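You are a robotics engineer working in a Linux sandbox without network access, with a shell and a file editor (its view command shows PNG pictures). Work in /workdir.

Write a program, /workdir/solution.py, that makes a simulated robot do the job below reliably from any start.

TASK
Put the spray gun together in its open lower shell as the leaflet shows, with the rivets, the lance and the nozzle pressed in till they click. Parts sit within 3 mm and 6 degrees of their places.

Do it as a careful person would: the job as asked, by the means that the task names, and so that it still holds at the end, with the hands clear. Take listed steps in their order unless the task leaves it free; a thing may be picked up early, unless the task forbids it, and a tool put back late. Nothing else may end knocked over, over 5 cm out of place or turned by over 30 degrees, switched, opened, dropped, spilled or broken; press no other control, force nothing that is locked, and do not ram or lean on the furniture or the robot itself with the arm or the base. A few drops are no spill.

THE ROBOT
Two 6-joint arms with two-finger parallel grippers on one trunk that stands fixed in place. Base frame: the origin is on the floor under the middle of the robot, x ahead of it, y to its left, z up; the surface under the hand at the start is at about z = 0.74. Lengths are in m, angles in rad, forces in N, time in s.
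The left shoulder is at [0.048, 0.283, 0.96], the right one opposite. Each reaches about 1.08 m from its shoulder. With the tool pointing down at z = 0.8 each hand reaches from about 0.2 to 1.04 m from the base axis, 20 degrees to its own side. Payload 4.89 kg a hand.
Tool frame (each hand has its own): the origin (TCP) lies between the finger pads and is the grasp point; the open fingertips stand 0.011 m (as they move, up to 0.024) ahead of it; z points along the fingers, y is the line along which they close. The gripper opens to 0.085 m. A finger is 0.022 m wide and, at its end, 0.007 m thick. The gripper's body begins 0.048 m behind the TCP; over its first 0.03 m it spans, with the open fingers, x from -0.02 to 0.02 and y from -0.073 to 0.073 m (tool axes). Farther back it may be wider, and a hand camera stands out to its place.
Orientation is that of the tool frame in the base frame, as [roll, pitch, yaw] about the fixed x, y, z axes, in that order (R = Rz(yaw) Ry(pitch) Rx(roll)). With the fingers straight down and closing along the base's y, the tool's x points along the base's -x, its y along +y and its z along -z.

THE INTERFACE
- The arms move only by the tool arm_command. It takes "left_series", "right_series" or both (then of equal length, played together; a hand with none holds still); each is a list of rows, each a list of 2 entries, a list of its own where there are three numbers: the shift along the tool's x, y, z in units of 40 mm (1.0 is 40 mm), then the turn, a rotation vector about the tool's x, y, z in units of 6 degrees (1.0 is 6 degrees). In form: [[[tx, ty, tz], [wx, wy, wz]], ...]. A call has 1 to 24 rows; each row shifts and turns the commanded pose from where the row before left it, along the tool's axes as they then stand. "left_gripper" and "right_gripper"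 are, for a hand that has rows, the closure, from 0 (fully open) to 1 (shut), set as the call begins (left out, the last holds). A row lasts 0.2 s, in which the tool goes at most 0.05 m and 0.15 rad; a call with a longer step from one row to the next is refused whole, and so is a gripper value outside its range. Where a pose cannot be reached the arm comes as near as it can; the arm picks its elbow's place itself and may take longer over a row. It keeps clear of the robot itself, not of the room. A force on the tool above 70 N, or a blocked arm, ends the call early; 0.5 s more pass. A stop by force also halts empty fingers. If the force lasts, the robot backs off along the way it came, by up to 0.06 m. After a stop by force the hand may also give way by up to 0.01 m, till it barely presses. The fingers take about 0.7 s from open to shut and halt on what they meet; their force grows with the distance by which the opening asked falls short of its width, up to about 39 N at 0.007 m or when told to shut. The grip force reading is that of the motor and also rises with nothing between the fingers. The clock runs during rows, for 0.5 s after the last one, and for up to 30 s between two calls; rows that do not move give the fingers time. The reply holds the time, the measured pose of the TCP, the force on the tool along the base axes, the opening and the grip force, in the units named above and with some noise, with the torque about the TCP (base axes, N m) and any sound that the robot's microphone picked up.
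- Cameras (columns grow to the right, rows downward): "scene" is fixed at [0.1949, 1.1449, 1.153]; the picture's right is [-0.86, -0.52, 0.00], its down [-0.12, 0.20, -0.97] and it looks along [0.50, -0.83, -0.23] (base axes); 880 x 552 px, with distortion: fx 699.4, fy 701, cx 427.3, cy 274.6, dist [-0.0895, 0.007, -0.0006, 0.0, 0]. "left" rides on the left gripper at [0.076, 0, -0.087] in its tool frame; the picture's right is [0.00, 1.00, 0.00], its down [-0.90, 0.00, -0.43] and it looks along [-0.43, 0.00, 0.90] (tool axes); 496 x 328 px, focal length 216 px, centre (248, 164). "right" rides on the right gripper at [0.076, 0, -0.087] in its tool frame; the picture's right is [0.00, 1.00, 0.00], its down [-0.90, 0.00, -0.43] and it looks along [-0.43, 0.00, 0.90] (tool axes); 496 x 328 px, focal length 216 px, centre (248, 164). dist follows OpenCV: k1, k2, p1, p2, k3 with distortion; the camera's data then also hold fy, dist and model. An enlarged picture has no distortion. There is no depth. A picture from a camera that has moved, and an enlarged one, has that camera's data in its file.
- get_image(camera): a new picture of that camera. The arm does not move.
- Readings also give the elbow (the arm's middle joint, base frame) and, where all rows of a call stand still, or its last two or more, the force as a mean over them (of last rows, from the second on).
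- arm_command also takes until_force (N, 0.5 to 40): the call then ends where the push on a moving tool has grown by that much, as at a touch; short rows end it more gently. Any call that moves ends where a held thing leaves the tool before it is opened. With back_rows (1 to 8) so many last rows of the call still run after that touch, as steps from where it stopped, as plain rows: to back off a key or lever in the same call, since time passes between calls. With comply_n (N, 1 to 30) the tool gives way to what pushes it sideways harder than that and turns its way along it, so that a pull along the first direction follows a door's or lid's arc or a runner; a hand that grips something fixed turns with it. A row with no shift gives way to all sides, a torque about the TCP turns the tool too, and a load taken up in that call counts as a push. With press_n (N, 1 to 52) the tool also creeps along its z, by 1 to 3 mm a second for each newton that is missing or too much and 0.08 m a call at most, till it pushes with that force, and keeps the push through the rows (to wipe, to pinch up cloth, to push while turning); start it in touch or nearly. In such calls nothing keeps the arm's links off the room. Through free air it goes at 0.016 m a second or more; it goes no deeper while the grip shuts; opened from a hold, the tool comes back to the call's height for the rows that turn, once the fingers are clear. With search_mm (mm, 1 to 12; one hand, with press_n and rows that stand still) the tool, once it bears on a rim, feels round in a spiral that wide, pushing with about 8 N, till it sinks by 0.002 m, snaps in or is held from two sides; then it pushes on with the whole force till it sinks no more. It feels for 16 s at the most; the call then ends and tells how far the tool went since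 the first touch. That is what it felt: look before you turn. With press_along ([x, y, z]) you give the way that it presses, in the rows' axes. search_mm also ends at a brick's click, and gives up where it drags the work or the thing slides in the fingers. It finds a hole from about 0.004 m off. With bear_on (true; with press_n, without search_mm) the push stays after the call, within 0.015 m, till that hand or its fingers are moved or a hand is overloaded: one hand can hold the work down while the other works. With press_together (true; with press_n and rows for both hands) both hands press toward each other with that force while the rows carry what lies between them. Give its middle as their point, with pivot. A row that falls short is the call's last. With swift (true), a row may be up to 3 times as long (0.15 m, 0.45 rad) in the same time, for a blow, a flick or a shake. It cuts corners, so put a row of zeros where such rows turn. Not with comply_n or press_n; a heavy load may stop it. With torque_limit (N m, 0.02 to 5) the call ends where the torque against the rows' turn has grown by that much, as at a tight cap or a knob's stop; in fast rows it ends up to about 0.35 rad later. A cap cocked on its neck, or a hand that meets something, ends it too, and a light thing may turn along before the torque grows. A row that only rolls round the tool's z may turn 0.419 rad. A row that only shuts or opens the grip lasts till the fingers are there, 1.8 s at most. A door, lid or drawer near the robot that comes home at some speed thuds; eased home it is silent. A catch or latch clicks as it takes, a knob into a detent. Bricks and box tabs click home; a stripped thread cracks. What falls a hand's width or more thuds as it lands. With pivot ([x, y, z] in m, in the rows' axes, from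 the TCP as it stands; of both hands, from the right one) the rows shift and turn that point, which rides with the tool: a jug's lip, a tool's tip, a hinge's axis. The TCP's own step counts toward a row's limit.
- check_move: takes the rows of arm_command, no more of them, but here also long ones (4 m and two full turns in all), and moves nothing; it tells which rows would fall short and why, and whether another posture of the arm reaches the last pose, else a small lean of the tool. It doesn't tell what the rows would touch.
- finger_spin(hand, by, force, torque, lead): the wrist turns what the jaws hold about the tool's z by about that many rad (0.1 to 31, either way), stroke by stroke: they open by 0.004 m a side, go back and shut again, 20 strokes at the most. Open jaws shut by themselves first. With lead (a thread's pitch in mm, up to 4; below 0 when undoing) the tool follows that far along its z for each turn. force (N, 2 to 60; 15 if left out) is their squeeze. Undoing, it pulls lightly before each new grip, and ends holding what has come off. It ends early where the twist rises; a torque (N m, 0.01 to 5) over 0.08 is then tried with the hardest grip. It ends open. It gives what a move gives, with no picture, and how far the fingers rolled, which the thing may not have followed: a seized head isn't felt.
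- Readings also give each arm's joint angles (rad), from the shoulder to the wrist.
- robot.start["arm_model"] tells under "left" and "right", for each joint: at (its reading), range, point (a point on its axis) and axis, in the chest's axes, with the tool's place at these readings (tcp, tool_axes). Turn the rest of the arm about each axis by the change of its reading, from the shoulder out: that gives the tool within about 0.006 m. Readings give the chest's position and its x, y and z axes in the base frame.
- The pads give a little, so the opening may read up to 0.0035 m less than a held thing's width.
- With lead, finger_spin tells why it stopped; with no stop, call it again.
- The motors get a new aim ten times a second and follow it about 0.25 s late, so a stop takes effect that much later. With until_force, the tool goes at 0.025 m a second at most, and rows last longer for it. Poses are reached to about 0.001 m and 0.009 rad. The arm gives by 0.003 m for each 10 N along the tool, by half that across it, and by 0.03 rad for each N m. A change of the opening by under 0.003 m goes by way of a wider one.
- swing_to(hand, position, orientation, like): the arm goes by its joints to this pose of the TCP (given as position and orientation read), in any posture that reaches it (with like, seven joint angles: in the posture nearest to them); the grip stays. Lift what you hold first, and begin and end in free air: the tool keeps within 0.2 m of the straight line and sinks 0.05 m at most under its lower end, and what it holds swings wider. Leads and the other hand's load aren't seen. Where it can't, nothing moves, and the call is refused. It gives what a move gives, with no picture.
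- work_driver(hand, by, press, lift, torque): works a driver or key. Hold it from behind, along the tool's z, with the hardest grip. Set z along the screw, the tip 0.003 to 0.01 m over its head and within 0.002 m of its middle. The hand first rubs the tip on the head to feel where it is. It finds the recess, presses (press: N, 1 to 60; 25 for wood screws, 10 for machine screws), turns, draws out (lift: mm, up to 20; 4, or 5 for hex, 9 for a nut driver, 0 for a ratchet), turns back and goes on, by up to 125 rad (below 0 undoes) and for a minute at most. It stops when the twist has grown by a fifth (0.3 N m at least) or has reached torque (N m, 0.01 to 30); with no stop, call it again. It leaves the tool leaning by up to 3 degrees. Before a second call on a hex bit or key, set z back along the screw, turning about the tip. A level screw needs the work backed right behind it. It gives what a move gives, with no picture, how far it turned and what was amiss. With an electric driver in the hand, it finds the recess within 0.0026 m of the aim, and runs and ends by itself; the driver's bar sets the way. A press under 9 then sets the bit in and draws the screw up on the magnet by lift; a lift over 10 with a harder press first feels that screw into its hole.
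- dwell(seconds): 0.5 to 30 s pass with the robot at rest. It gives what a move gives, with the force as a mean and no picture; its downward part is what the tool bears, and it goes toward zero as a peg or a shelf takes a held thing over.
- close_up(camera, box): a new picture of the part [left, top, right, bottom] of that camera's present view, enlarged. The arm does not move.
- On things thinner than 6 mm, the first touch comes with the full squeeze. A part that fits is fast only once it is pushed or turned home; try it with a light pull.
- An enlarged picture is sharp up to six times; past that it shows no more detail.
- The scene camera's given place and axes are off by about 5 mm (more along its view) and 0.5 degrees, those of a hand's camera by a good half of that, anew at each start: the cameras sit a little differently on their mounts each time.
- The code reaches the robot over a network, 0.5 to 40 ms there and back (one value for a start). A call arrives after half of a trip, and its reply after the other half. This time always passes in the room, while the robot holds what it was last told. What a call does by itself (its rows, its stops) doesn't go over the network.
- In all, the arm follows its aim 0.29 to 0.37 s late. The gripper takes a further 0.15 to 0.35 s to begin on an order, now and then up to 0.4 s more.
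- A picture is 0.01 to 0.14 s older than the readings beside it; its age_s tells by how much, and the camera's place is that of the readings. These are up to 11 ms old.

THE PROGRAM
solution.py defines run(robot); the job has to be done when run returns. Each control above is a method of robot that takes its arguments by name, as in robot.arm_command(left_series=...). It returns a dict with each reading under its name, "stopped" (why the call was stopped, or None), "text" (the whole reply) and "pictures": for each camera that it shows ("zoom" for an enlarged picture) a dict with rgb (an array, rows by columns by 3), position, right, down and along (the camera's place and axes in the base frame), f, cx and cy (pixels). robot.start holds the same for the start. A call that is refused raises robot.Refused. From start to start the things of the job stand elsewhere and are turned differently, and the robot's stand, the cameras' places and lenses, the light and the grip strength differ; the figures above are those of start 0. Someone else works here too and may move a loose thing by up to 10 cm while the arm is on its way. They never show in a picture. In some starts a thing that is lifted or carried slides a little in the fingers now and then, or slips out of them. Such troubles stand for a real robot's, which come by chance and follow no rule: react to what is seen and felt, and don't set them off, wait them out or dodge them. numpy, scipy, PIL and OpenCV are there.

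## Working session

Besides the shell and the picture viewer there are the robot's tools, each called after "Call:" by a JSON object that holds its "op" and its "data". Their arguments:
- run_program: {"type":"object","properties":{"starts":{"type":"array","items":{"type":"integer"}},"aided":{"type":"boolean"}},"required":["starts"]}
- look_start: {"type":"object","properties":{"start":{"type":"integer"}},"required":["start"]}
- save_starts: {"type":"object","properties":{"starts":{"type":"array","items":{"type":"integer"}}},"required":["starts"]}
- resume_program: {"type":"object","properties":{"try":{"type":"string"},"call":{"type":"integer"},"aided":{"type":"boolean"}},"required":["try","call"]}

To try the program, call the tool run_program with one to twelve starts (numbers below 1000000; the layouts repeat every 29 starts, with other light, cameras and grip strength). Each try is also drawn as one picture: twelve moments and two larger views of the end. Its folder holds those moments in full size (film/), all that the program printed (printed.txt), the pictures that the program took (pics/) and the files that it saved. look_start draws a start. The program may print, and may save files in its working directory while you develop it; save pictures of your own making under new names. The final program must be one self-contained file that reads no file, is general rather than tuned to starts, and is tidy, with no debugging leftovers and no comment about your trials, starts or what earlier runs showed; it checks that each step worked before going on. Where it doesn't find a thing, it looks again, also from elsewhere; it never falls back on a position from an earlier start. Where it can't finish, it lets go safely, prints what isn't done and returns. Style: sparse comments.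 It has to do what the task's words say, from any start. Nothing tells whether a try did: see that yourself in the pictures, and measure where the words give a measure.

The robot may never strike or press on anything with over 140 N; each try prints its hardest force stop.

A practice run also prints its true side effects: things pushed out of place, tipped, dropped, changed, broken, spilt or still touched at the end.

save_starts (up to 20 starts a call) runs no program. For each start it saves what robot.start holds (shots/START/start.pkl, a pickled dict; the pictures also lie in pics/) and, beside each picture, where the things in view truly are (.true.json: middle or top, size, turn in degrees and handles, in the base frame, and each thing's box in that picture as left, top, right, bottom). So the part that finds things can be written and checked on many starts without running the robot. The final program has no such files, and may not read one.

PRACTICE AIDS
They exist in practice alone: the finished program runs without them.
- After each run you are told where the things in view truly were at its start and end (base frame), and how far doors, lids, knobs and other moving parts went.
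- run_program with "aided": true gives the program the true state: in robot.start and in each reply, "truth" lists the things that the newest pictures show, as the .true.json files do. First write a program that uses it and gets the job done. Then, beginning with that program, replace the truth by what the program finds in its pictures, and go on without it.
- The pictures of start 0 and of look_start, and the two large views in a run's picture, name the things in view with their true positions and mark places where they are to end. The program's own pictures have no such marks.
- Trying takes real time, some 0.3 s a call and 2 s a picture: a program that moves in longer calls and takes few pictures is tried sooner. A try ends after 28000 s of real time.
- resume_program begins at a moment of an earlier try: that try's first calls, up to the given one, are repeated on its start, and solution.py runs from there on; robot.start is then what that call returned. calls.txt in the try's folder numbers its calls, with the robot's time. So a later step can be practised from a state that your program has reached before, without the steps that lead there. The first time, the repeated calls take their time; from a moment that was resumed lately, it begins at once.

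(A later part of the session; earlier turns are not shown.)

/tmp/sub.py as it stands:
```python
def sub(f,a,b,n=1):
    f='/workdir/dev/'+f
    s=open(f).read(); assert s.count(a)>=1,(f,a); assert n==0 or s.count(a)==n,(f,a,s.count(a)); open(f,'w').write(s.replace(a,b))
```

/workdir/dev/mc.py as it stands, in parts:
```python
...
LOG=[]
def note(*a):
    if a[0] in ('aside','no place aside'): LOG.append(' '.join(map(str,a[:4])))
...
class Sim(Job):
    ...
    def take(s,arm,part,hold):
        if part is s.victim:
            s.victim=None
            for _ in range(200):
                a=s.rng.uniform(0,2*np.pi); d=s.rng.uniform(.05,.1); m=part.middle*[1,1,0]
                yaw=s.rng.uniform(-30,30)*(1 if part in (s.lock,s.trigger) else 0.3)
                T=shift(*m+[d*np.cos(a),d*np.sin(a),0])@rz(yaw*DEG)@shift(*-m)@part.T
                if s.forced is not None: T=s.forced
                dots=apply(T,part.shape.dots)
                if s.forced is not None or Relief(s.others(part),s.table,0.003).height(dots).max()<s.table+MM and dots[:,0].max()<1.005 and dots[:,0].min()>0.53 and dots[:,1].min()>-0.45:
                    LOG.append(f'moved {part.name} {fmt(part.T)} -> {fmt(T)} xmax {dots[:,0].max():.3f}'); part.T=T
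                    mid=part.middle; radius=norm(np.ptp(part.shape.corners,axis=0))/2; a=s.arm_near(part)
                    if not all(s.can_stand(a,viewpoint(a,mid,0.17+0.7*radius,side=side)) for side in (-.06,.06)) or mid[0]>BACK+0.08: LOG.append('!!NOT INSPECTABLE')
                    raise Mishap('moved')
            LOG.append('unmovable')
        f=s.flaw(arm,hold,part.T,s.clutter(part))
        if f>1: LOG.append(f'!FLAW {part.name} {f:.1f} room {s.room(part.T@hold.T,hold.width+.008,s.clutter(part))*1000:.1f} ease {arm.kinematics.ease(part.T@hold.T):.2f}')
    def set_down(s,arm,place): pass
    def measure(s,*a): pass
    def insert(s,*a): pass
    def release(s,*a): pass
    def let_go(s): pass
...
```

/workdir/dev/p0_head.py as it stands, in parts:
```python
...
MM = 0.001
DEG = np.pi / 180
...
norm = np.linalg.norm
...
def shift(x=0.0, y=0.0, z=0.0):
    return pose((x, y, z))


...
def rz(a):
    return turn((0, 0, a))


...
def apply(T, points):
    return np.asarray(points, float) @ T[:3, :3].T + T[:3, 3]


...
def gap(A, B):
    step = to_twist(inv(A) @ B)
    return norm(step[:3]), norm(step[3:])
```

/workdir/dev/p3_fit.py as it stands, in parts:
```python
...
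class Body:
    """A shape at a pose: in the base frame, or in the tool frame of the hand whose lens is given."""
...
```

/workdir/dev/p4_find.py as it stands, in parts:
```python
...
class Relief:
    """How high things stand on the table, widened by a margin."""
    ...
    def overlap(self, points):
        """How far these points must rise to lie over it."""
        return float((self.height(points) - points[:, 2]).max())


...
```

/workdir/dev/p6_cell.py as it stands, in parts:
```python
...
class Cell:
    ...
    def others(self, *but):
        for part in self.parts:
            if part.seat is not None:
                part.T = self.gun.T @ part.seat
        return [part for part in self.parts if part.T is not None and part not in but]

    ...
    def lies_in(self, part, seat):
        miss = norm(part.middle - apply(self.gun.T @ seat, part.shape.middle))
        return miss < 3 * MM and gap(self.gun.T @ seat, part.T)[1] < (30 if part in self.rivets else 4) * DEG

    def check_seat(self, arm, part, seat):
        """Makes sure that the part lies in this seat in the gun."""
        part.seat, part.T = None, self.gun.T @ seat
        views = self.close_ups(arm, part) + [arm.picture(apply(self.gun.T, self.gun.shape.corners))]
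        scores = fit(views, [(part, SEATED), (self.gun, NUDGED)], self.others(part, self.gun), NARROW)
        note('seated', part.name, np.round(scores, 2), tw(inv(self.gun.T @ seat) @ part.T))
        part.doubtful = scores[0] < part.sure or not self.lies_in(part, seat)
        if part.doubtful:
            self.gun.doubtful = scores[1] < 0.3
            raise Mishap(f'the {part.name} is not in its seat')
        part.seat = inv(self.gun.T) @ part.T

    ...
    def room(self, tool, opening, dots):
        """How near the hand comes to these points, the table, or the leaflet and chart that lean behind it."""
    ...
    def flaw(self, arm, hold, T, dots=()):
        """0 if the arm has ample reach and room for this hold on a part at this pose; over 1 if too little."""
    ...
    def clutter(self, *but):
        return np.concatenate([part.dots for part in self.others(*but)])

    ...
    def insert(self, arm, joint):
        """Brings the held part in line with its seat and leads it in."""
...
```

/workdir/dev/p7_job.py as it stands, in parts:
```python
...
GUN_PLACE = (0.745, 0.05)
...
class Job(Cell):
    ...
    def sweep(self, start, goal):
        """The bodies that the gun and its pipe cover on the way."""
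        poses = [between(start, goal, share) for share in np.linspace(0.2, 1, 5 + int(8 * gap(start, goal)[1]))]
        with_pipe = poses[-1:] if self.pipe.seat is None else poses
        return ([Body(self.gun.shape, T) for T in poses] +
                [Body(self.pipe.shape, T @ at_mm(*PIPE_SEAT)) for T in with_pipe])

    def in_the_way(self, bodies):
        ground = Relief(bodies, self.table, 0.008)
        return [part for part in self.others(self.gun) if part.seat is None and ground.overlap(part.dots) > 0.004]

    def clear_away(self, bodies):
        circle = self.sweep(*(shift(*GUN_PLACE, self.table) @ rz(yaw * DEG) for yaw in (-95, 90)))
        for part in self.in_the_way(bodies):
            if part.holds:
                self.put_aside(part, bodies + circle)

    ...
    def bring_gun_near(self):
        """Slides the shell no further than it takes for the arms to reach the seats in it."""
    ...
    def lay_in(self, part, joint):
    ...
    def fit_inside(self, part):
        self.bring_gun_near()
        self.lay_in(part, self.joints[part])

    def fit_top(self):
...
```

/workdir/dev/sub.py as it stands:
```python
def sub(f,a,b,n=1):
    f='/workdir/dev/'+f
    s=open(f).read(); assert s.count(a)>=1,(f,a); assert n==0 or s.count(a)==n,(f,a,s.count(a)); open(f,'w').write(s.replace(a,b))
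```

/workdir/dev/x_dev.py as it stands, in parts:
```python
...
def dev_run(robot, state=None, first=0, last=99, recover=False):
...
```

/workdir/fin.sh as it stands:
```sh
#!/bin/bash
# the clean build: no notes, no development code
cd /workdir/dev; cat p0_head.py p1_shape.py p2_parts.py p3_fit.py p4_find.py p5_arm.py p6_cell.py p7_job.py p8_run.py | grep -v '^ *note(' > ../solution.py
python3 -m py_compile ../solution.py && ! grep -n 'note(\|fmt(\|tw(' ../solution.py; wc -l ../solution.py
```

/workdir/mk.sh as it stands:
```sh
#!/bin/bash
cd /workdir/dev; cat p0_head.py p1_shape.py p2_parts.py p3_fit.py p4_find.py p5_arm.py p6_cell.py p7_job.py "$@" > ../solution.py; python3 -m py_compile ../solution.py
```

```bash
cd /workdir/dev; python3 - <<'E'
exec(open('/workdir/dev/sub.py').read())
sub('p6_cell.py',"""        miss = norm(part.middle - apply(self.gun.T @ seat, part.shape.middle))
        return miss < 3 * MM and gap(self.gun.T @ seat, part.T)[1] < (30 if part in self.rivets else 4) * DEG
""","""        home = Body(part.shape, self.gun.T @ seat)
        miss, proud = norm(part.middle - home.middle), (part.dots - home.dots)[:, 2].max()
        return miss < 3 * MM and proud < 5 * MM and gap(home.T, part.T)[1] < (30 if part in self.rivets else 4) * DEG
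""")
sub('p6_cell.py',"""        part.doubtful = scores[0] < part.sure or not self.lies_in(part, seat)
""","""        part.doubtful = scores[0] < (part.sure if part in self.rivets else 0.6) or not self.lies_in(part, seat)
""")
sub('p7_job.py',"""    def clear_away(self, bodies):
        circle = self.sweep(*(shift(*GUN_PLACE, self.table) @ rz(yaw * DEG) for yaw in (-95, 90)))
        for part in self.in_the_way(bodies):
            if part.holds:
""","""    def clear_away(self, bodies, but=None):
        circle = self.sweep(*(shift(*GUN_PLACE, self.table) @ rz(yaw * DEG) for yaw in (-95, 90)))
        for part in self.in_the_way(bodies):
            if part.holds and part is not but:
""")
sub('p7_job.py',"""        self.bring_gun_near()
        self.lay_in(part, self.joints[part])
""","""        joint = self.joints[part]
        self.bring_gun_near()
        self.clear_away([Body(part.shape, self.gun.T @ joint.seat)], but=part)
        self.lay_in(part, joint)
""")
s=open('mc.py').read()
s=s.replace("    def insert(s,*a): pass\n","""    def insert(s,arm,joint):
        p=[q for q,j in s.joints.items() if j is joint][0]
        g=Relief([Body(p.shape,s.gun.T@joint.seat)],s.table,0.003)
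        hit=[q.name for q in s.others(s.gun,p) if q.seat is None and g.overlap(q.dots)>0.004]
        if hit: LOG.append(f'!UNDER {p.name} {hit}')
        tool=s.gun.T@joint.seat@s.last.T; r=s.room(tool,s.last.width+.008,np.concatenate([q.dots for q in s.others(s.gun,p) if q.seat is None]))
        if r<0.002: LOG.append(f'!TIGHT {p.name} {r*1000:.1f}')
""").replace("        f=s.flaw(arm,hold,part.T,s.clutter(part))\n","        s.last=hold; f=s.flaw(arm,hold,part.T,s.clutter(part))\n")
open('mc.py','w').write(s)
E
export OMP_NUM_THREADS=1 OPENBLAS_NUM_THREADS=1; (timeout 570 python3 mc.py gun 21 22 23 24 25 26 > /tmp/mc_a.txt 2>&1 &) ; timeout 570 python3 mc.py lance,top,pipe,lock,trigger 21 > /tmp/mc_b.txt 2>&1; while pgrep -f mc.py >/dev/null; do sleep 2; done; wc -l /tmp/mc_?.txt; grep -h -v "^ok" /tmp/mc_?.txt | cut -c1-300
```

```text
   78 /tmp/mc_a.txt
  127 /tmp/mc_b.txt
  205 total
```

```bash
cd /workdir; grep -c . /tmp/mc_?.txt; grep -n "but=\|proud < 5\|else 0.6" dev/p6_cell.py dev/p7_job.py; grep -n "arm_model\|def dev_run" -A3 dev/x_dev.py | cut -c1-200 | head -40; cat dev/e9.py
```

```text
/tmp/mc_a.txt:78
/tmp/mc_b.txt:127
dev/p6_cell.py:310:        return miss < 3 * MM and proud < 5 * MM and gap(home.T, part.T)[1] < (30 if part in self.rivets else 4) * DEG
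dev/p6_cell.py:318:        part.doubtful = scores[0] < (part.sure if part in self.rivets else 0.6) or not self.lies_in(part, seat)
dev/p7_job.py:61:    def clear_away(self, bodies, but=None):
dev/p7_job.py:130:        self.clear_away([Body(part.shape, self.gun.T @ joint.seat)], but=part)
113:def dev_run(robot, state=None, first=0, last=99, recover=False):
114-    c = Job(Spy(robot)); CUR.append(c)
115-    if state:
116-        restore(c, state)


def run(robot):
    dev_run(robot)
```

```bash
cd /workdir; cat > dev/e14.py <<'E'


def run(robot):
    dev_run(robot, None, 0, 6)
E
./mk.sh x_dev.py e14.py
```

```text
(no output)
```

Call:
{"op": "resume_program", "data": {"try": "050_start305", "call": 72, "aided": true}}

```text
start 305: the program ran to its end; ended at 541 s after 301 calls; force stops 0; side effects: none; picture: runs/055_start305/film.png
truly, at the start (base frame, m): lower gun shell middle [0.873, 0.019, 0.754], turned -100.0 degrees; gun valve pipe middle [0.76, 0.304, 0.751], turned 118.0 degrees; gun trigger middle [0.673, 0.248, 0.75], turned -90.0 degrees; trigger lock middle [0.746, 0.337, 0.75], turned -112.0 degrees; top gun shell middle [0.747, -0.242, 0.748], turned -98.0 degrees; push rivet middle [0.93, -0.137, 0.76], turned 180.0 degrees; push rivet middle [0.93, -0.173, 0.76], turned 180.0 degrees; push rivet middle [0.93, -0.209, 0.76], turned 180.0 degrees; push rivet middle [0.93, -0.245, 0.76], turned 180.0 degrees; push rivet middle [0.93, -0.281, 0.76], turned 180.0 degrees; short lance middle [0.648, 0.01, 0.751], turned 33.0 degrees; lance nozzle middle [0.93, -0.338, 0.773], turned -167.0 degrees; black lead middle [0.693, -0.436, 0.743]; black plug middle [0.78, -0.415, 0.746], turned -90.0 degrees; black plug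 middle [0.78, -0.457, 0.746], turned -90.0 degrees; red lead middle [0.697, -0.53, 0.743]
truly, at the end (base frame, m): lower gun shell middle [0.747, 0.051, 0.754], turned 90.0 degrees; gun valve pipe middle [0.771, 0.038, 0.756], turned -22.0 degrees; gun trigger middle [0.749, 0.06, 0.754], turned 90.0 degrees; trigger lock middle [0.811, 0.107, 0.755], turned 90.0 degrees; top gun shell middle [0.747, 0.051, 0.764], turned 90.0 degrees; push rivet middle [0.754, 0.107, 0.762], turned 180.0 degrees; push rivet middle [0.93, -0.173, 0.76], turned 180.0 degrees; push rivet middle [0.93, -0.209, 0.76], turned 180.0 degrees; push rivet middle [0.93, -0.245, 0.76], turned 180.0 degrees; push rivet middle [0.93, -0.281, 0.76], turned 180.0 degrees; short lance middle [0.622, -0.189, 0.751], turned 15.0 degrees; lance nozzle middle [0.93, -0.338, 0.773], turned -167.0 degrees; black lead middle [0.693, -0.436, 0.743]; black plug middle [0.78, -0.415, 0.746], turned -90.0 degrees; red lead middle [0.697, -0.53, 0.743]; black plug middle [0.78, -0.457, 0.746], turned -90.0 degrees
done 523.9 293
```

```bash
cd /workdir; grep "aside\|seated\|MISHAP\|   in " runs/055_start305/log.txt | cut -c1-130; ./fin.sh; awk 'length>120' solution.py; cp solution.py dev_bak3/solution_056.py; md5sum solution.py
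```

```text
   aside lance right [620.00 -130.45 751.22 yaw -90.00 tilt 0.00 0.00] [649.09 9.67 768.07 yaw 107.53 tilt 0.00 0.00] [620.00 -130
   in valve pipe 0.5 [0.18, -0.3, 0.54, -0.07, 0.46, -0.01]
   seated valve pipe [0.89 0.83] [0.76, -0.42, 0.05, -0.01, -0.07, -0.27]
   in trigger lock 21.3 [0.37, 0.33, 21.29, -0.17, -0.03, -0.23]
   in trigger lock 2.0 [-0.2, 0.03, 2.04, 0.14, 0.08, -0.01]
   seated trigger lock [0.92 0.82] [0.15, -0.01, 0.0, 0.0, -0.01, -0.03]
   in trigger 1.0 [0.56, 0.52, 0.96, 0.26, 0.01, 0.16]
   seated trigger [0.86 0.83] [-0.2, 0.57, 0.01, 0.01, 0.0, 0.37]
   in top shell 0.1 [-0.11, -0.1, 0.14, 0.07, 0.09, 0.04]
   seated top shell [0.88 0.67] [0.02, 0.02, 0.03, 0.09, 0.02, 0.17]
   aside lance right [620.00 -190.45 751.22 yaw -90.00 tilt 0.00 0.00] [620.85 -131.17 768.07 yaw 90.09 tilt -0.00 -0.00] [620.00 
   in rivet 1 1.7 [-1.65, -0.18, 0.33, -0.27, 0.03, 0.27]
   seated rivet 1 [0.89 0.93] [-0.0, -0.3, 0.18, -0.01, -0.0, 0.0]
1661 ../solution.py
eeb8f6a88334044295603192ed6d5e85  solution.py
```

Call:
{"op": "run_program", "data": {"starts": [400,401,402,403,404,405,406,407,408,409,410,411], "aided": false}}

```text
start 400: the program ran to its end; ended at 774 s after 517 calls; force stops 0; side effects: none; picture: runs/056_start400/film.png
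truly, at the start (base frame, m): lower gun shell middle [0.844, 0.035, 0.754], turned -77.0 degrees; gun valve pipe middle [0.854, 0.325, 0.751], turned 119.0 degrees; gun trigger middle [0.699, 0.279, 0.75], turned -124.0 degrees; trigger lock middle [0.663, 0.406, 0.75], turned -102.0 degrees; top gun shell middle [0.729, -0.256, 0.748], turned -86.0 degrees; push rivet middle [0.93, -0.137, 0.76], turned 180.0 degrees; push rivet middle [0.93, -0.173, 0.76], turned 180.0 degrees; push rivet middle [0.93, -0.209, 0.76], turned 180.0 degrees; push rivet middle [0.93, -0.245, 0.76], turned 180.0 degrees; push rivet middle [0.93, -0.281, 0.76], turned 180.0 degrees; short lance middle [0.655, 0.089, 0.751], turned 30.0 degrees; lance nozzle middle [0.93, -0.338, 0.773], turned -167.0 degrees; black lead middle [0.693, -0.436, 0.743]; black plug middle [0.78, -0.415, 0.746], turned -90.0 degrees; black plug middle [0.78, -0.457, 0.746], turned -90.0 degrees; red lead middle [0.697, -0.53, 0.743]
truly, at the end (base frame, m): lower gun shell middle [0.751, 0.049, 0.754], turned 90.0 degrees; gun valve pipe middle [0.774, 0.035, 0.756], turned -34.0 degrees; gun trigger middle [0.753, 0.059, 0.754], turned 91.0 degrees; trigger lock middle [0.815, 0.105, 0.755], turned 92.0 degrees; top gun shell middle [0.752, 0.049, 0.764], turned 90.0 degrees; push rivet middle [0.759, 0.105, 0.762], turned 179.0 degrees; push rivet middle [0.672, 0.069, 0.762], turned -180.0 degrees; push rivet middle [0.826, 0.01, 0.762], turned -179.0 degrees; push rivet middle [0.674, -0.042, 0.762], turned 180.0 degrees; push rivet middle [0.704, -0.021, 0.762], turned 180.0 degrees; short lance middle [0.69, -0.169, 0.756], turned -13.0 degrees; lance nozzle middle [0.69, -0.265, 0.756], turned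 84.0 degrees; black lead middle [0.693, -0.436, 0.743]; black plug middle [0.78, -0.415, 0.746], turned -90.0 degrees; red lead middle [0.697, -0.53, 0.743]; black plug middle [0.78, -0.457, 0.746], turned -90.0 degrees
the lance was not gripped; trying again
The spray gun is put together.

start 401: the program ran to its end; ended at 714 s after 463 calls; force stops 0; side effects: none; picture: runs/056_start401/film.png
truly, at the start (base frame, m): lower gun shell middle [0.808, 0.009, 0.754], turned -92.0 degrees; gun valve pipe middle [0.795, 0.314, 0.751], turned 130.0 degrees; gun trigger middle [0.748, 0.309, 0.75], turned -70.0 degrees; trigger lock middle [0.784, 0.411, 0.75], turned -119.0 degrees; top gun shell middle [0.764, -0.27, 0.748], turned -91.0 degrees; push rivet middle [0.93, -0.137, 0.76], turned 180.0 degrees; push rivet middle [0.93, -0.173, 0.76], turned 180.0 degrees; push rivet middle [0.93, -0.209, 0.76], turned 180.0 degrees; push rivet middle [0.93, -0.245, 0.76], turned 180.0 degrees; push rivet middle [0.93, -0.281, 0.76], turned 180.0 degrees; short lance middle [0.634, 0.003, 0.751], turned 5.0 degrees; lance nozzle middle [0.93, -0.338, 0.773], turned -167.0 degrees; black lead middle [0.693, -0.436, 0.743]; black plug middle [0.78, -0.415, 0.746], turned -90.0 degrees; black plug middle [0.78, -0.457, 0.746], turned -90.0 degrees; red lead middle [0.697, -0.53, 0.743]
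truly, at the end (base frame, m): lower gun shell middle [0.746, 0.047, 0.754], turned 89.0 degrees; gun valve pipe middle [0.769, 0.033, 0.756], turned -34.0 degrees; gun trigger middle [0.748, 0.057, 0.754], turned 90.0 degrees; trigger lock middle [0.81, 0.102, 0.755], turned 90.0 degrees; top gun shell middle [0.746, 0.047, 0.764], turned 89.0 degrees; push rivet middle [0.754, 0.103, 0.762], turned 176.0 degrees; push rivet middle [0.667, 0.069, 0.762], turned 179.0 degrees; push rivet middle [0.82, 0.008, 0.762], turned 179.0 degrees; push rivet middle [0.667, -0.042, 0.762], turned 177.0 degrees; push rivet middle [0.698, -0.022, 0.762], turned 179.0 degrees; short lance middle [0.681, -0.169, 0.756], turned -8.0 degrees; lance nozzle middle [0.68, -0.266, 0.755], turned 26.0 degrees; black lead middle [0.693, -0.436, 0.743]; black plug middle [0.78, -0.415, 0.746], turned -90.0 degrees; red lead middle [0.697, -0.53, 0.743]; black plug middle [0.78, -0.457, 0.746], turned -90.0 degrees
The spray gun is put together.

start 402: the program ran to its end; ended at 755 s after 507 calls; force stops 0; side effects: none; picture: runs/056_start402/film.png
truly, at the start (base frame, m): lower gun shell middle [0.876, 0.041, 0.754], turned -96.0 degrees; gun valve pipe middle [0.833, 0.34, 0.751], turned 100.0 degrees; gun trigger middle [0.763, 0.315, 0.75], turned -77.0 degrees; trigger lock middle [0.647, 0.298, 0.75], turned -135.0 degrees; top gun shell middle [0.769, -0.276, 0.748], turned -88.0 degrees; push rivet middle [0.93, -0.137, 0.76], turned 180.0 degrees; push rivet middle [0.93, -0.173, 0.76], turned 180.0 degrees; push rivet middle [0.93, -0.209, 0.76], turned 180.0 degrees; push rivet middle [0.93, -0.245, 0.76], turned 180.0 degrees; push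 rivet middle [0.93, -0.281, 0.76], turned 180.0 degrees; short lance middle [0.722, 0.084, 0.751], turned 11.0 degrees; lance nozzle middle [0.93, -0.338, 0.773], turned -167.0 degrees; black lead middle [0.693, -0.436, 0.743]; black plug middle [0.78, -0.415, 0.746], turned -90.0 degrees; black plug middle [0.78, -0.457, 0.746], turned -90.0 degrees; red lead middle [0.697, -0.53, 0.743]
truly, at the end (base frame, m): lower gun shell middle [0.745, 0.047, 0.754], turned 90.0 degrees; gun valve pipe middle [0.767, 0.032, 0.756], turned -34.0 degrees; gun trigger middle [0.747, 0.056, 0.754], turned 90.0 degrees; trigger lock middle [0.809, 0.102, 0.755], turned 90.0 degrees; top gun shell middle [0.745, 0.046, 0.764], turned 90.0 degrees; push rivet middle [0.753, 0.102, 0.762], turned 179.0 degrees; push rivet middle [0.666, 0.067, 0.762], turned -179.0 degrees; push rivet middle [0.819, 0.008, 0.762], turned -179.0 degrees; push rivet middle [0.667, -0.044, 0.762], turned 180.0 degrees; push rivet middle [0.697, -0.023, 0.762], turned -180.0 degrees; short lance middle [0.681, -0.171, 0.756], turned -93.0 degrees; lance nozzle middle [0.681, -0.267, 0.756], turned 26.0 degrees; black lead middle [0.693, -0.436, 0.743]; black plug middle [0.78, -0.415, 0.746], turned -90.0 degrees; red lead middle [0.697, -0.53, 0.743]; black plug middle [0.78, -0.457, 0.746], turned -90.0 degrees
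The spray gun is put together.

start 403: the program ran to its end; ended at 705 s after 439 calls; force stops 0; side effects: none; picture: runs/056_start403/film.png
truly, at the start (base frame, m): lower gun shell middle [0.845, 0.052, 0.754], turned -95.0 degrees; gun valve pipe middle [0.798, 0.343, 0.751], turned 99.0 degrees; gun trigger middle [0.693, 0.328, 0.75], turned -91.0 degrees; trigger lock middle [0.808, 0.366, 0.75], turned -71.0 degrees; top gun shell middle [0.715, -0.191, 0.748], turned -91.0 degrees; push rivet middle [0.93, -0.137, 0.76], turned 180.0 degrees; push rivet middle [0.93, -0.173, 0.76], turned 180.0 degrees; push rivet middle [0.93, -0.209, 0.76], turned 180.0 degrees; push rivet middle [0.93, -0.245, 0.76], turned 180.0 degrees; push rivet middle [0.93, -0.281, 0.76], turned 180.0 degrees; short lance middle [0.69, 0.033, 0.751], turned 6.0 degrees; lance nozzle middle [0.93, -0.338, 0.773], turned -167.0 degrees; black lead middle [0.693, -0.436, 0.743]; black plug middle [0.78, -0.415, 0.746], turned -90.0 degrees; black plug middle [0.78, -0.457, 0.746], turned -90.0 degrees; red lead middle [0.697, -0.53, 0.743]
truly, at the end (base frame, m): lower gun shell middle [0.749, 0.049, 0.754], turned 91.0 degrees; gun valve pipe middle [0.772, 0.035, 0.756], turned -33.0 degrees; gun trigger middle [0.75, 0.058, 0.754], turned 91.0 degrees; trigger lock middle [0.812, 0.105, 0.755], turned 92.0 degrees; top gun shell middle [0.749, 0.049, 0.764], turned 91.0 degrees; push rivet middle [0.755, 0.105, 0.762], turned -180.0 degrees; push rivet middle [0.669, 0.068, 0.762], turned -179.0 degrees; push rivet middle [0.824, 0.011, 0.762], turned -180.0 degrees; push rivet middle [0.672, -0.043, 0.762], turned -180.0 degrees; push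 rivet middle [0.702, -0.022, 0.762], turned -180.0 degrees; short lance middle [0.689, -0.17, 0.756], turned -155.0 degrees; lance nozzle middle [0.691, -0.266, 0.756], turned 139.0 degrees; black lead middle [0.693, -0.436, 0.743]; black plug middle [0.78, -0.415, 0.746], turned -90.0 degrees; red lead middle [0.697, -0.53, 0.743]; black plug middle [0.78, -0.457, 0.746], turned -90.0 degrees
the trigger was not gripped; trying again
The spray gun is put together.

start 404: the program ran to its end; ended at 842 s after 538 calls; force stops 0; side effects: none; picture: runs/056_start404/film.png
truly, at the start (base frame, m): lower gun shell middle [0.853, 0.022, 0.754], turned -84.0 degrees; gun valve pipe middle [0.833, 0.311, 0.751], turned 82.0 degrees; gun trigger middle [0.698, 0.32, 0.75], turned -90.0 degrees; trigger lock middle [0.714, 0.392, 0.75], turned -132.0 degrees; top gun shell middle [0.781, -0.267, 0.748], turned -89.0 degrees; push rivet middle [0.93, -0.137, 0.76], turned 180.0 degrees; push rivet middle [0.93, -0.173, 0.76], turned 180.0 degrees; push rivet middle [0.93, -0.209, 0.76], turned 180.0 degrees; push rivet middle [0.93, -0.245, 0.76], turned 180.0 degrees; push rivet middle [0.93, -0.281, 0.76], turned 180.0 degrees; short lance middle [0.645, 0.105, 0.751], turned 25.0 degrees; lance nozzle middle [0.93, -0.338, 0.773], turned -167.0 degrees; black lead middle [0.693, -0.436, 0.743]; black plug middle [0.78, -0.415, 0.746], turned -90.0 degrees; black plug middle [0.78, -0.457, 0.746], turned -90.0 degrees; red lead middle [0.697, -0.53, 0.743]
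truly, at the end (base frame, m): lower gun shell middle [0.753, 0.054, 0.754], turned 90.0 degrees; gun valve pipe middle [0.776, 0.039, 0.756], turned -34.0 degrees; gun trigger middle [0.755, 0.063, 0.754], turned 90.0 degrees; trigger lock middle [0.817, 0.109, 0.755], turned 91.0 degrees; top gun shell middle [0.753, 0.054, 0.764], turned 90.0 degrees; push rivet middle [0.761, 0.11, 0.762], turned 179.0 degrees; push rivet middle [0.674, 0.074, 0.762], turned 179.0 degrees; push rivet middle [0.828, 0.015, 0.762], turned 179.0 degrees; push rivet middle [0.676, -0.037, 0.762], turned 178.0 degrees; push rivet middle [0.706, -0.016, 0.762], turned 176.0 degrees; short lance middle [0.69, -0.164, 0.756], turned 0.0 degrees; lance nozzle middle [0.689, -0.26, 0.756], turned 74.0 degrees; black lead middle [0.693, -0.436, 0.743]; black plug middle [0.78, -0.415, 0.746], turned -90.0 degrees; red lead middle [0.697, -0.53, 0.743]; black plug middle [0.78, -0.457, 0.746], turned -90.0 degrees
the valve pipe was not gripped; trying again
the lance slipped; trying again
The spray gun is put together.

start 405: the program ran to its end; ended at 816 s after 523 calls; force stops 0; side effects: none; picture: runs/056_start405/film.png
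truly, at the start (base frame, m): lower gun shell middle [0.864, 0.056, 0.754], turned -79.0 degrees; gun valve pipe middle [0.768, 0.347, 0.751], turned 98.0 degrees; gun trigger middle [0.745, 0.299, 0.75], turned -104.0 degrees; trigger lock middle [0.773, 0.369, 0.75], turned -81.0 degrees; top gun shell middle [0.736, -0.25, 0.748], turned -76.0 degrees; push rivet middle [0.93, -0.137, 0.76], turned 180.0 degrees; push rivet middle [0.93, -0.173, 0.76], turned 180.0 degrees; push rivet middle [0.93, -0.209, 0.76], turned 180.0 degrees; push rivet middle [0.93, -0.245, 0.76], turned 180.0 degrees; push rivet middle [0.93, -0.281, 0.76], turned 180.0 degrees; short lance middle [0.698, 0.083, 0.751], turned 10.0 degrees; lance nozzle middle [0.93, -0.338, 0.773], turned -167.0 degrees; black plug middle [0.78, -0.415, 0.746], turned -90.0 degrees; black lead middle [0.693, -0.436, 0.743]; black plug middle [0.78, -0.457, 0.746], turned -90.0 degrees; red plug middle [0.784, -0.509, 0.746], turned -90.0 degrees
truly, at the end (base frame, m): lower gun shell middle [0.748, 0.044, 0.754], turned 89.0 degrees; gun valve pipe middle [0.77, 0.03, 0.756], turned -35.0 degrees; gun trigger middle [0.749, 0.054, 0.754], turned 90.0 degrees; trigger lock middle [0.812, 0.099, 0.755], turned 90.0 degrees; top gun shell middle [0.748, 0.044, 0.764], turned 89.0 degrees; push rivet middle [0.756, 0.1, 0.762], turned 179.0 degrees; push rivet middle [0.669, 0.065, 0.762], turned 179.0 degrees; push rivet middle [0.822, 0.005, 0.762], turned 178.0 degrees; push rivet middle [0.669, -0.046, 0.762], turned 179.0 degrees; push rivet middle [0.7, -0.025, 0.762], turned 178.0 degrees; short lance middle [0.683, -0.173, 0.756], turned -24.0 degrees; lance nozzle middle [0.682, -0.269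, 0.756], turned 61.0 degrees; black lead middle [0.693, -0.436, 0.743]; black plug middle [0.78, -0.415, 0.746], turned -90.0 degrees; red lead middle [0.697, -0.53, 0.743]; black plug middle [0.78, -0.457, 0.746], turned -90.0 degrees
the lance was not gripped; trying again
The spray gun is put together.

start 406: the program ran to its end; ended at 768 s after 502 calls; force stops 0; side effects: none; picture: runs/056_start406/film.png
truly, at the start (base frame, m): lower gun shell middle [0.848, 0.013, 0.754], turned -90.0 degrees; gun valve pipe middle [0.789, 0.301, 0.751], turned 130.0 degrees; gun trigger middle [0.775, 0.255, 0.75], turned -80.0 degrees; trigger lock middle [0.76, 0.428, 0.75], turned -71.0 degrees; top gun shell middle [0.788, -0.272, 0.748], turned -91.0 degrees; push rivet middle [0.93, -0.137, 0.76], turned 180.0 degrees; push rivet middle [0.93, -0.173, 0.76], turned 180.0 degrees; push rivet middle [0.93, -0.209, 0.76], turned 180.0 degrees; push rivet middle [0.93, -0.245, 0.76], turned 180.0 degrees; push rivet middle [0.93, -0.281, 0.76], turned 180.0 degrees; short lance middle [0.638, 0.007, 0.751], turned 20.0 degrees; lance nozzle middle [0.93, -0.338, 0.773], turned -167.0 degrees; black plug middle [0.78, -0.415, 0.746], turned -90.0 degrees; black lead middle [0.693, -0.436, 0.743]; black plug middle [0.78, -0.457, 0.746], turned -90.0 degrees; red plug middle [0.784, -0.509, 0.746], turned -90.0 degrees
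truly, at the end (base frame, m): lower gun shell middle [0.748, 0.047, 0.754], turned 90.0 degrees; gun valve pipe middle [0.77, 0.033, 0.756], turned -34.0 degrees; gun trigger middle [0.75, 0.056, 0.754], turned 90.0 degrees; trigger lock middle [0.812, 0.102, 0.755], turned 91.0 degrees; top gun shell middle [0.748, 0.047, 0.764], turned 90.0 degrees; push rivet middle [0.756, 0.103, 0.762], turned -179.0 degrees; push rivet middle [0.669, 0.068, 0.762], turned -179.0 degrees; push rivet middle [0.822, 0.008, 0.762], turned 179.0 degrees; push rivet middle [0.67, -0.043, 0.762], turned 177.0 degrees; push rivet middle [0.7, -0.022, 0.762], turned 179.0 degrees; short lance middle [0.684, -0.17, 0.756], turned -145.0 degrees; lance nozzle middle [0.684, -0.266, 0.755], turned 43.0 degrees; black lead middle [0.693, -0.436, 0.743]; black plug middle [0.78, -0.415, 0.746], turned -90.0 degrees; red lead middle [0.697, -0.53, 0.743]; black plug middle [0.78, -0.457, 0.746], turned -90.0 degrees
the trigger was not gripped; trying again
The spray gun is put together.

start 407: the program ran to its end; ended at 787 s after 505 calls; force stops 0; side effects: none; picture: runs/056_start407/film.png
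truly, at the start (base frame, m): lower gun shell middle [0.815, 0.02, 0.754], turned -102.0 degrees; gun valve pipe middle [0.769, 0.322, 0.751], turned 97.0 degrees; gun trigger middle [0.683, 0.18, 0.75], turned -99.0 degrees; trigger lock middle [0.791, 0.324, 0.75], turned -113.0 degrees; top gun shell middle [0.768, -0.231, 0.748], turned -89.0 degrees; push rivet middle [0.93, -0.137, 0.76], turned 180.0 degrees; push rivet middle [0.93, -0.173, 0.76], turned 180.0 degrees; push rivet middle [0.93, -0.209, 0.76], turned 180.0 degrees; push rivet middle [0.93, -0.245, 0.76], turned 180.0 degrees; push rivet middle [0.93, -0.281, 0.76], turned 180.0 degrees; short lance middle [0.665, 0.047, 0.751], turned 20.0 degrees; lance nozzle middle [0.93, -0.338, 0.773], turned -167.0 degrees; black lead middle [0.693, -0.436, 0.743]; black plug middle [0.78, -0.415, 0.746], turned -90.0 degrees; black plug middle [0.78, -0.457, 0.746], turned -90.0 degrees; red lead middle [0.697, -0.53, 0.743]
truly, at the end (base frame, m): lower gun shell middle [0.749, 0.048, 0.754], turned 90.0 degrees; gun valve pipe middle [0.772, 0.034, 0.756], turned -33.0 degrees; gun trigger middle [0.75, 0.057, 0.754], turned 91.0 degrees; trigger lock middle [0.812, 0.104, 0.755], turned 91.0 degrees; top gun shell middle [0.749, 0.048, 0.764], turned 91.0 degrees; push rivet middle [0.756, 0.104, 0.762], turned -180.0 degrees; push rivet middle [0.669, 0.067, 0.762], turned -177.0 degrees; push rivet middle [0.824, 0.01, 0.762], turned -180.0 degrees; push rivet middle [0.672, -0.044, 0.762], turned 166.0 degrees; push rivet middle [0.702, -0.022, 0.762], turned -156.0 degrees; short lance middle [0.689, -0.17, 0.756], turned -118.0 degrees; lance nozzle middle [0.689, -0.266, 0.756], turned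 98.0 degrees; black lead middle [0.693, -0.436, 0.743]; black plug middle [0.78, -0.415, 0.746], turned -90.0 degrees; red lead middle [0.697, -0.53, 0.743]; black plug middle [0.78, -0.457, 0.746], turned -90.0 degrees
the rivet 4 slipped; trying again
The spray gun is put together.

start 408: the program ran to its end; ended at 706 s after 454 calls; force stops 0; side effects: none; picture: runs/056_start408/film.png
truly, at the start (base frame, m): lower gun shell middle [0.822, 0.034, 0.754], turned -93.0 degrees; gun valve pipe middle [0.754, 0.344, 0.751], turned 97.0 degrees; gun trigger middle [0.818, 0.19, 0.75], turned -80.0 degrees; trigger lock middle [0.677, 0.373, 0.75], turned -88.0 degrees; top gun shell middle [0.723, -0.236, 0.748], turned -95.0 degrees; push rivet middle [0.93, -0.137, 0.76], turned 180.0 degrees; push rivet middle [0.93, -0.173, 0.76], turned 180.0 degrees; push rivet middle [0.93, -0.209, 0.76], turned 180.0 degrees; push rivet middle [0.93, -0.245, 0.76], turned 180.0 degrees; push rivet middle [0.93, -0.281, 0.76], turned 180.0 degrees; short lance middle [0.67, 0.059, 0.751], turned 6.0 degrees; lance nozzle middle [0.93, -0.338, 0.773], turned -167.0 degrees; black lead middle [0.693, -0.436, 0.743]; black plug middle [0.78, -0.415, 0.746], turned -90.0 degrees; black plug middle [0.78, -0.457, 0.746], turned -90.0 degrees; red lead middle [0.697, -0.53, 0.743]
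truly, at the end (base frame, m): lower gun shell middle [0.75, 0.048, 0.754], turned 92.0 degrees; gun valve pipe middle [0.773, 0.035, 0.756], turned -32.0 degrees; gun trigger middle [0.751, 0.058, 0.754], turned 92.0 degrees; trigger lock middle [0.812, 0.106, 0.755], turned 94.0 degrees; top gun shell middle [0.75, 0.048, 0.764], turned 92.0 degrees; push rivet middle [0.756, 0.105, 0.762], turned -179.0 degrees; push rivet middle [0.67, 0.067, 0.762], turned -180.0 degrees; push rivet middle [0.825, 0.012, 0.762], turned 179.0 degrees; push rivet middle [0.675, -0.044, 0.762], turned 179.0 degrees; push rivet middle [0.704, -0.022, 0.762], turned 180.0 degrees; short lance middle [0.693, -0.171, 0.756], turned -7.0 degrees; lance nozzle middle [0.696, -0.267, 0.755], turned 135.0 degrees; black lead middle [0.693, -0.436, 0.743]; black plug middle [0.78, -0.415, 0.746], turned -90.0 degrees; red lead middle [0.697, -0.53, 0.743]; black plug middle [0.78, -0.457, 0.746], turned -90.0 degrees
The spray gun is put together.

start 409: the program ran to its end; ended at 697 s after 441 calls; force stops 0; side effects: none; picture: runs/056_start409/film.png
truly, at the start (base frame, m): lower gun shell middle [0.898, 0.009, 0.754], turned -92.0 degrees; gun valve pipe middle [0.818, 0.295, 0.751], turned 106.0 degrees; gun trigger middle [0.823, 0.26, 0.75], turned -54.0 degrees; trigger lock middle [0.636, 0.326, 0.75], turned -120.0 degrees; top gun shell middle [0.722, -0.269, 0.748], turned -86.0 degrees; push rivet middle [0.93, -0.137, 0.76], turned 180.0 degrees; push rivet middle [0.93, -0.173, 0.76], turned 180.0 degrees; push rivet middle [0.93, -0.209, 0.76], turned 180.0 degrees; push rivet middle [0.93, -0.245, 0.76], turned 180.0 degrees;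 push rivet middle [0.93, -0.281, 0.76], turned 180.0 degrees; short lance middle [0.667, 0.013, 0.751], turned -14.0 degrees; lance nozzle middle [0.93, -0.338, 0.773], turned -167.0 degrees; black lead middle [0.693, -0.436, 0.743]; black plug middle [0.78, -0.415, 0.746], turned -90.0 degrees; black plug middle [0.78, -0.457, 0.746], turned -90.0 degrees; red lead middle [0.697, -0.53, 0.743]
truly, at the end (base frame, m): lower gun shell middle [0.749, 0.048, 0.754], turned 90.0 degrees; gun valve pipe middle [0.772, 0.033, 0.756], turned -34.0 degrees; gun trigger middle [0.751, 0.057, 0.754], turned 90.0 degrees; trigger lock middle [0.813, 0.103, 0.755], turned 90.0 degrees; top gun shell middle [0.749, 0.047, 0.764], turned 90.0 degrees; push rivet middle [0.756, 0.103, 0.762], turned -179.0 degrees; push rivet middle [0.67, 0.068, 0.762], turned 180.0 degrees; push rivet middle [0.823, 0.009, 0.762], turned 180.0 degrees; push rivet middle [0.671, -0.043, 0.762], turned -180.0 degrees; push rivet middle [0.701, -0.022, 0.762], turned 180.0 degrees; short lance middle [0.686, -0.17, 0.756], turned -13.0 degrees; lance nozzle middle [0.686, -0.266, 0.756], turned 135.0 degrees; black lead middle [0.693, -0.436, 0.743]; black plug middle [0.78, -0.415, 0.746], turned -90.0 degrees; red lead middle [0.697, -0.53, 0.743]; black plug middle [0.78, -0.457, 0.746], turned -90.0 degrees
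The spray gun is put together.

start 410: the program ran to its end; ended at 682 s after 445 calls; force stops 0; side effects: none; picture: runs/056_start410/film.png
truly, at the start (base frame, m): lower gun shell middle [0.821, 0.031, 0.754], turned -95.0 degrees; gun valve pipe middle [0.833, 0.351, 0.751], turned 120.0 degrees; gun trigger middle [0.744, 0.264, 0.75], turned -68.0 degrees; trigger lock middle [0.659, 0.292, 0.75], turned -99.0 degrees; top gun shell middle [0.771, -0.237, 0.748], turned -94.0 degrees; push rivet middle [0.93, -0.137, 0.76], turned 180.0 degrees; push rivet middle [0.93, -0.173, 0.76], turned 180.0 degrees; push rivet middle [0.93, -0.209, 0.76], turned 180.0 degrees; push rivet middle [0.93, -0.245, 0.76], turned 180.0 degrees; push rivet middle [0.93, -0.281, 0.76], turned 180.0 degrees; short lance middle [0.657, -0.013, 0.751], turned 29.0 degrees; lance nozzle middle [0.93, -0.338, 0.773], turned -167.0 degrees; black lead middle [0.693, -0.436, 0.743]; black plug middle [0.78, -0.415, 0.746], turned -90.0 degrees; black plug middle [0.78, -0.457, 0.746], turned -90.0 degrees; red plug middle [0.784, -0.509, 0.746], turned -90.0 degrees
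truly, at the end (base frame, m): lower gun shell middle [0.75, 0.048, 0.754], turned 90.0 degrees; gun valve pipe middle [0.773, 0.034, 0.756], turned -34.0 degrees; gun trigger middle [0.752, 0.058, 0.754], turned 91.0 degrees; trigger lock middle [0.814, 0.104, 0.755], turned 91.0 degrees; top gun shell middle [0.75, 0.048, 0.764], turned 90.0 degrees; push rivet middle [0.758, 0.104, 0.762], turned -180.0 degrees; push rivet middle [0.671, 0.069, 0.762], turned 180.0 degrees; push rivet middle [0.825, 0.009, 0.762], turned -178.0 degrees; push rivet middle [0.673, -0.042, 0.762], turned 179.0 degrees; push rivet middle [0.703, -0.022, 0.762], turned 180.0 degrees; short lance middle [0.688, -0.17, 0.756], turned -29.0 degrees; lance nozzle middle [0.688, -0.266, 0.756], turned 128.0 degrees; black lead middle [0.693, -0.436, 0.743]; black plug middle [0.78, -0.415, 0.746], turned -90.0 degrees; red lead middle [0.697, -0.53, 0.743]; black plug middle [0.78, -0.457, 0.746], turned -90.0 degrees
The spray gun is put together.

start 411: the program ran to its end; ended at 768 s after 511 calls; force stops 0; side effects: none; picture: runs/056_start411/film.png
truly, at the start (base frame, m): lower gun shell middle [0.878, 0.014, 0.754], turned -96.0 degrees; gun valve pipe middle [0.837, 0.303, 0.751], turned 126.0 degrees; gun trigger middle [0.725, 0.221, 0.75], turned -66.0 degrees; trigger lock middle [0.685, 0.395, 0.75], turned -83.0 degrees; top gun shell middle [0.746, -0.269, 0.748], turned -98.0 degrees; push rivet middle [0.93, -0.137, 0.76], turned 180.0 degrees; push rivet middle [0.93, -0.173, 0.76], turned 180.0 degrees; push rivet middle [0.93, -0.209, 0.76], turned 180.0 degrees; push rivet middle [0.93, -0.245, 0.76], turned 180.0 degrees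; push rivet middle [0.93, -0.281, 0.76], turned 180.0 degrees; short lance middle [0.722, 0.03, 0.751], turned 17.0 degrees; lance nozzle middle [0.93, -0.338, 0.773], turned -167.0 degrees; black lead middle [0.693, -0.436, 0.743]; black plug middle [0.78, -0.415, 0.746], turned -90.0 degrees; black plug middle [0.78, -0.457, 0.746], turned -90.0 degrees; red lead middle [0.697, -0.53, 0.743]
truly, at the end (base frame, m): lower gun shell middle [0.748, 0.047, 0.754], turned 89.0 degrees; gun valve pipe middle [0.771, 0.032, 0.756], turned -35.0 degrees; gun trigger middle [0.75, 0.056, 0.754], turned 89.0 degrees; trigger lock middle [0.812, 0.102, 0.755], turned 90.0 degrees; top gun shell middle [0.748, 0.047, 0.764], turned 89.0 degrees; push rivet middle [0.756, 0.103, 0.762], turned 179.0 degrees; push rivet middle [0.669, 0.069, 0.762], turned 179.0 degrees; push rivet middle [0.822, 0.008, 0.762], turned 179.0 degrees; push rivet middle [0.669, -0.042, 0.762], turned 179.0 degrees; push rivet middle [0.7, -0.022, 0.762], turned 178.0 degrees; short lance middle [0.683, -0.17, 0.756], turned -174.0 degrees; lance nozzle middle [0.681, -0.265, 0.755], turned 119.0 degrees; black lead middle [0.693, -0.436, 0.743]; black plug middle [0.78, -0.415, 0.746], turned -90.0 degrees; red lead middle [0.697, -0.53, 0.743]; black plug middle [0.78, -0.457, 0.746], turned -90.0 degrees
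The spray gun is put together.
```

```bash
cd /workdir; md5sum solution.py runs/056_start400/solution.py runs/056_start411/solution.py; grep -c "note(\|truth\|open(" solution.py; python3 - <<'E'
import numpy as np
# gun x y yaw | pipe | trigger, yaw | lock, yaw | top, yaw | five rivets | lance | nozzle  (mm, true end poses)
D={400:"751 49 90 774 35 753 59 91 815 105 92 752 49 90 759 105 672 69 826 10 674 -42 704 -21 690 -169 690 -265",
401:"746 47 89 769 33 748 57 90 810 102 90 746 47 89 754 103 667 69 820 8 667 -42 698 -22 681 -169 680 -266",
402:"745 47 90 767 32 747 56 90 809 102 90 745 46 90 753 102 666 67 819 8 667 -44 697 -23 681 -171 681 -267",
403:"749 49 91 772 35 750 58 91 812 105 92 749 49 91 755 105 669 68 824 11 672 -43 702 -22 689 -170 691 -266",
404:"753 54 90 776 39 755 63 90 817 109 91 753 54 90 761 110 674 74 828 15 676 -37 706 -16 690 -164 689 -260",
405:"748 44 89 770 30 749 54 90 812 99 90 748 44 89 756 100 669 65 822 5 669 -46 700 -25 683 -173 682 -269",
406:"748 47 90 770 33 750 56 90 812 102 91 748 47 90 756 103 669 68 822 8 670 -43 700 -22 684 -170 684 -266",
407:"749 48 90 772 34 750 57 91 812 104 91 749 48 91 756 104 669 67 824 10 672 -44 702 -22 689 -170 689 -266",
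408:"750 48 92 773 35 751 58 92 812 106 94 750 48 92 756 105 670 67 825 12 675 -44 704 -22 693 -171 696 -267",
409:"749 48 90 772 33 751 57 90 813 103 90 749 47 90 756 103 670 68 823 9 671 -43 701 -22 686 -170 686 -266",
410:"750 48 90 773 34 752 58 91 814 104 91 750 48 90 758 104 671 69 825 9 673 -42 703 -22 688 -170 688 -266",
411:"748 47 89 771 32 750 56 89 812 102 90 748 47 89 756 103 669 69 822 8 669 -42 700 -22 683 -170 681 -265"}
ref=np.array([(-14.5,-23),(9.5,-2),(55.5,-64),(0,0),(56.1,-7.5),(20.2,79.1),(-38.1,-74.9),(-90.8,76.6),(-69.6,46.7),(-217.5,62),(-313.5,62)])
for k,s in D.items():
    v=np.array(s.split(),float); P=np.r_[v[3:7],v[8:10],v[11:13],v[14:]].reshape(-1,2)-v[:2]
    def err(a):
        a=np.radians(a); return np.linalg.norm(P@[[np.cos(a),-np.sin(a)],[np.sin(a),np.cos(a)]]-ref,axis=1)
    a=min(v[2]+np.linspace(-.5,.5,21),key=lambda a:(err(a)[4:9]**2).sum())   # yaw is given in whole degrees
    print(k,'worst mm %.1f'%err(a).max(),'worst deg %.1f'%abs(v[[7,10,13]]-a).max())
E
```

```text
eeb8f6a88334044295603192ed6d5e85  solution.py
eeb8f6a88334044295603192ed6d5e85  runs/056_start400/solution.py
eeb8f6a88334044295603192ed6d5e85  runs/056_start411/solution.py
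0
400 worst mm 1.9 worst deg 2.2
401 worst mm 2.4 worst deg 1.2
402 worst mm 1.1 worst deg 0.5
403 worst mm 1.6 worst deg 1.5
404 worst mm 1.4 worst deg 1.2
405 worst mm 1.3 worst deg 0.9
406 worst mm 1.1 worst deg 1.5
407 worst mm 1.2 worst deg 0.7
408 worst mm 1.4 worst deg 2.5
409 worst mm 1.5 worst deg 0.4
410 worst mm 2.4 worst deg 1.4
411 worst mm 1.6 worst deg 1.2
```

View /workdir/runs/056_start404/film.png

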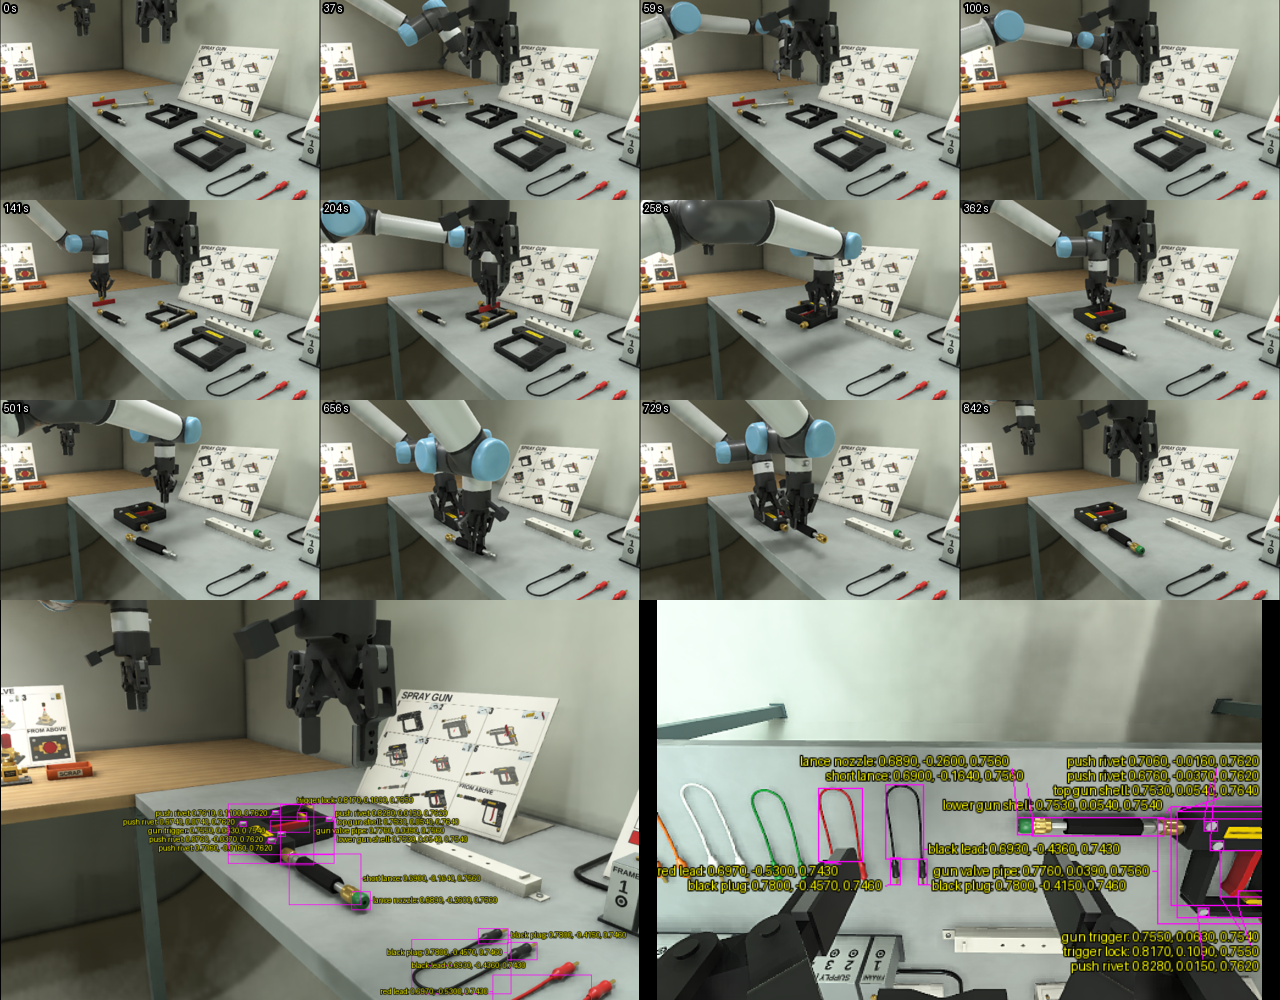

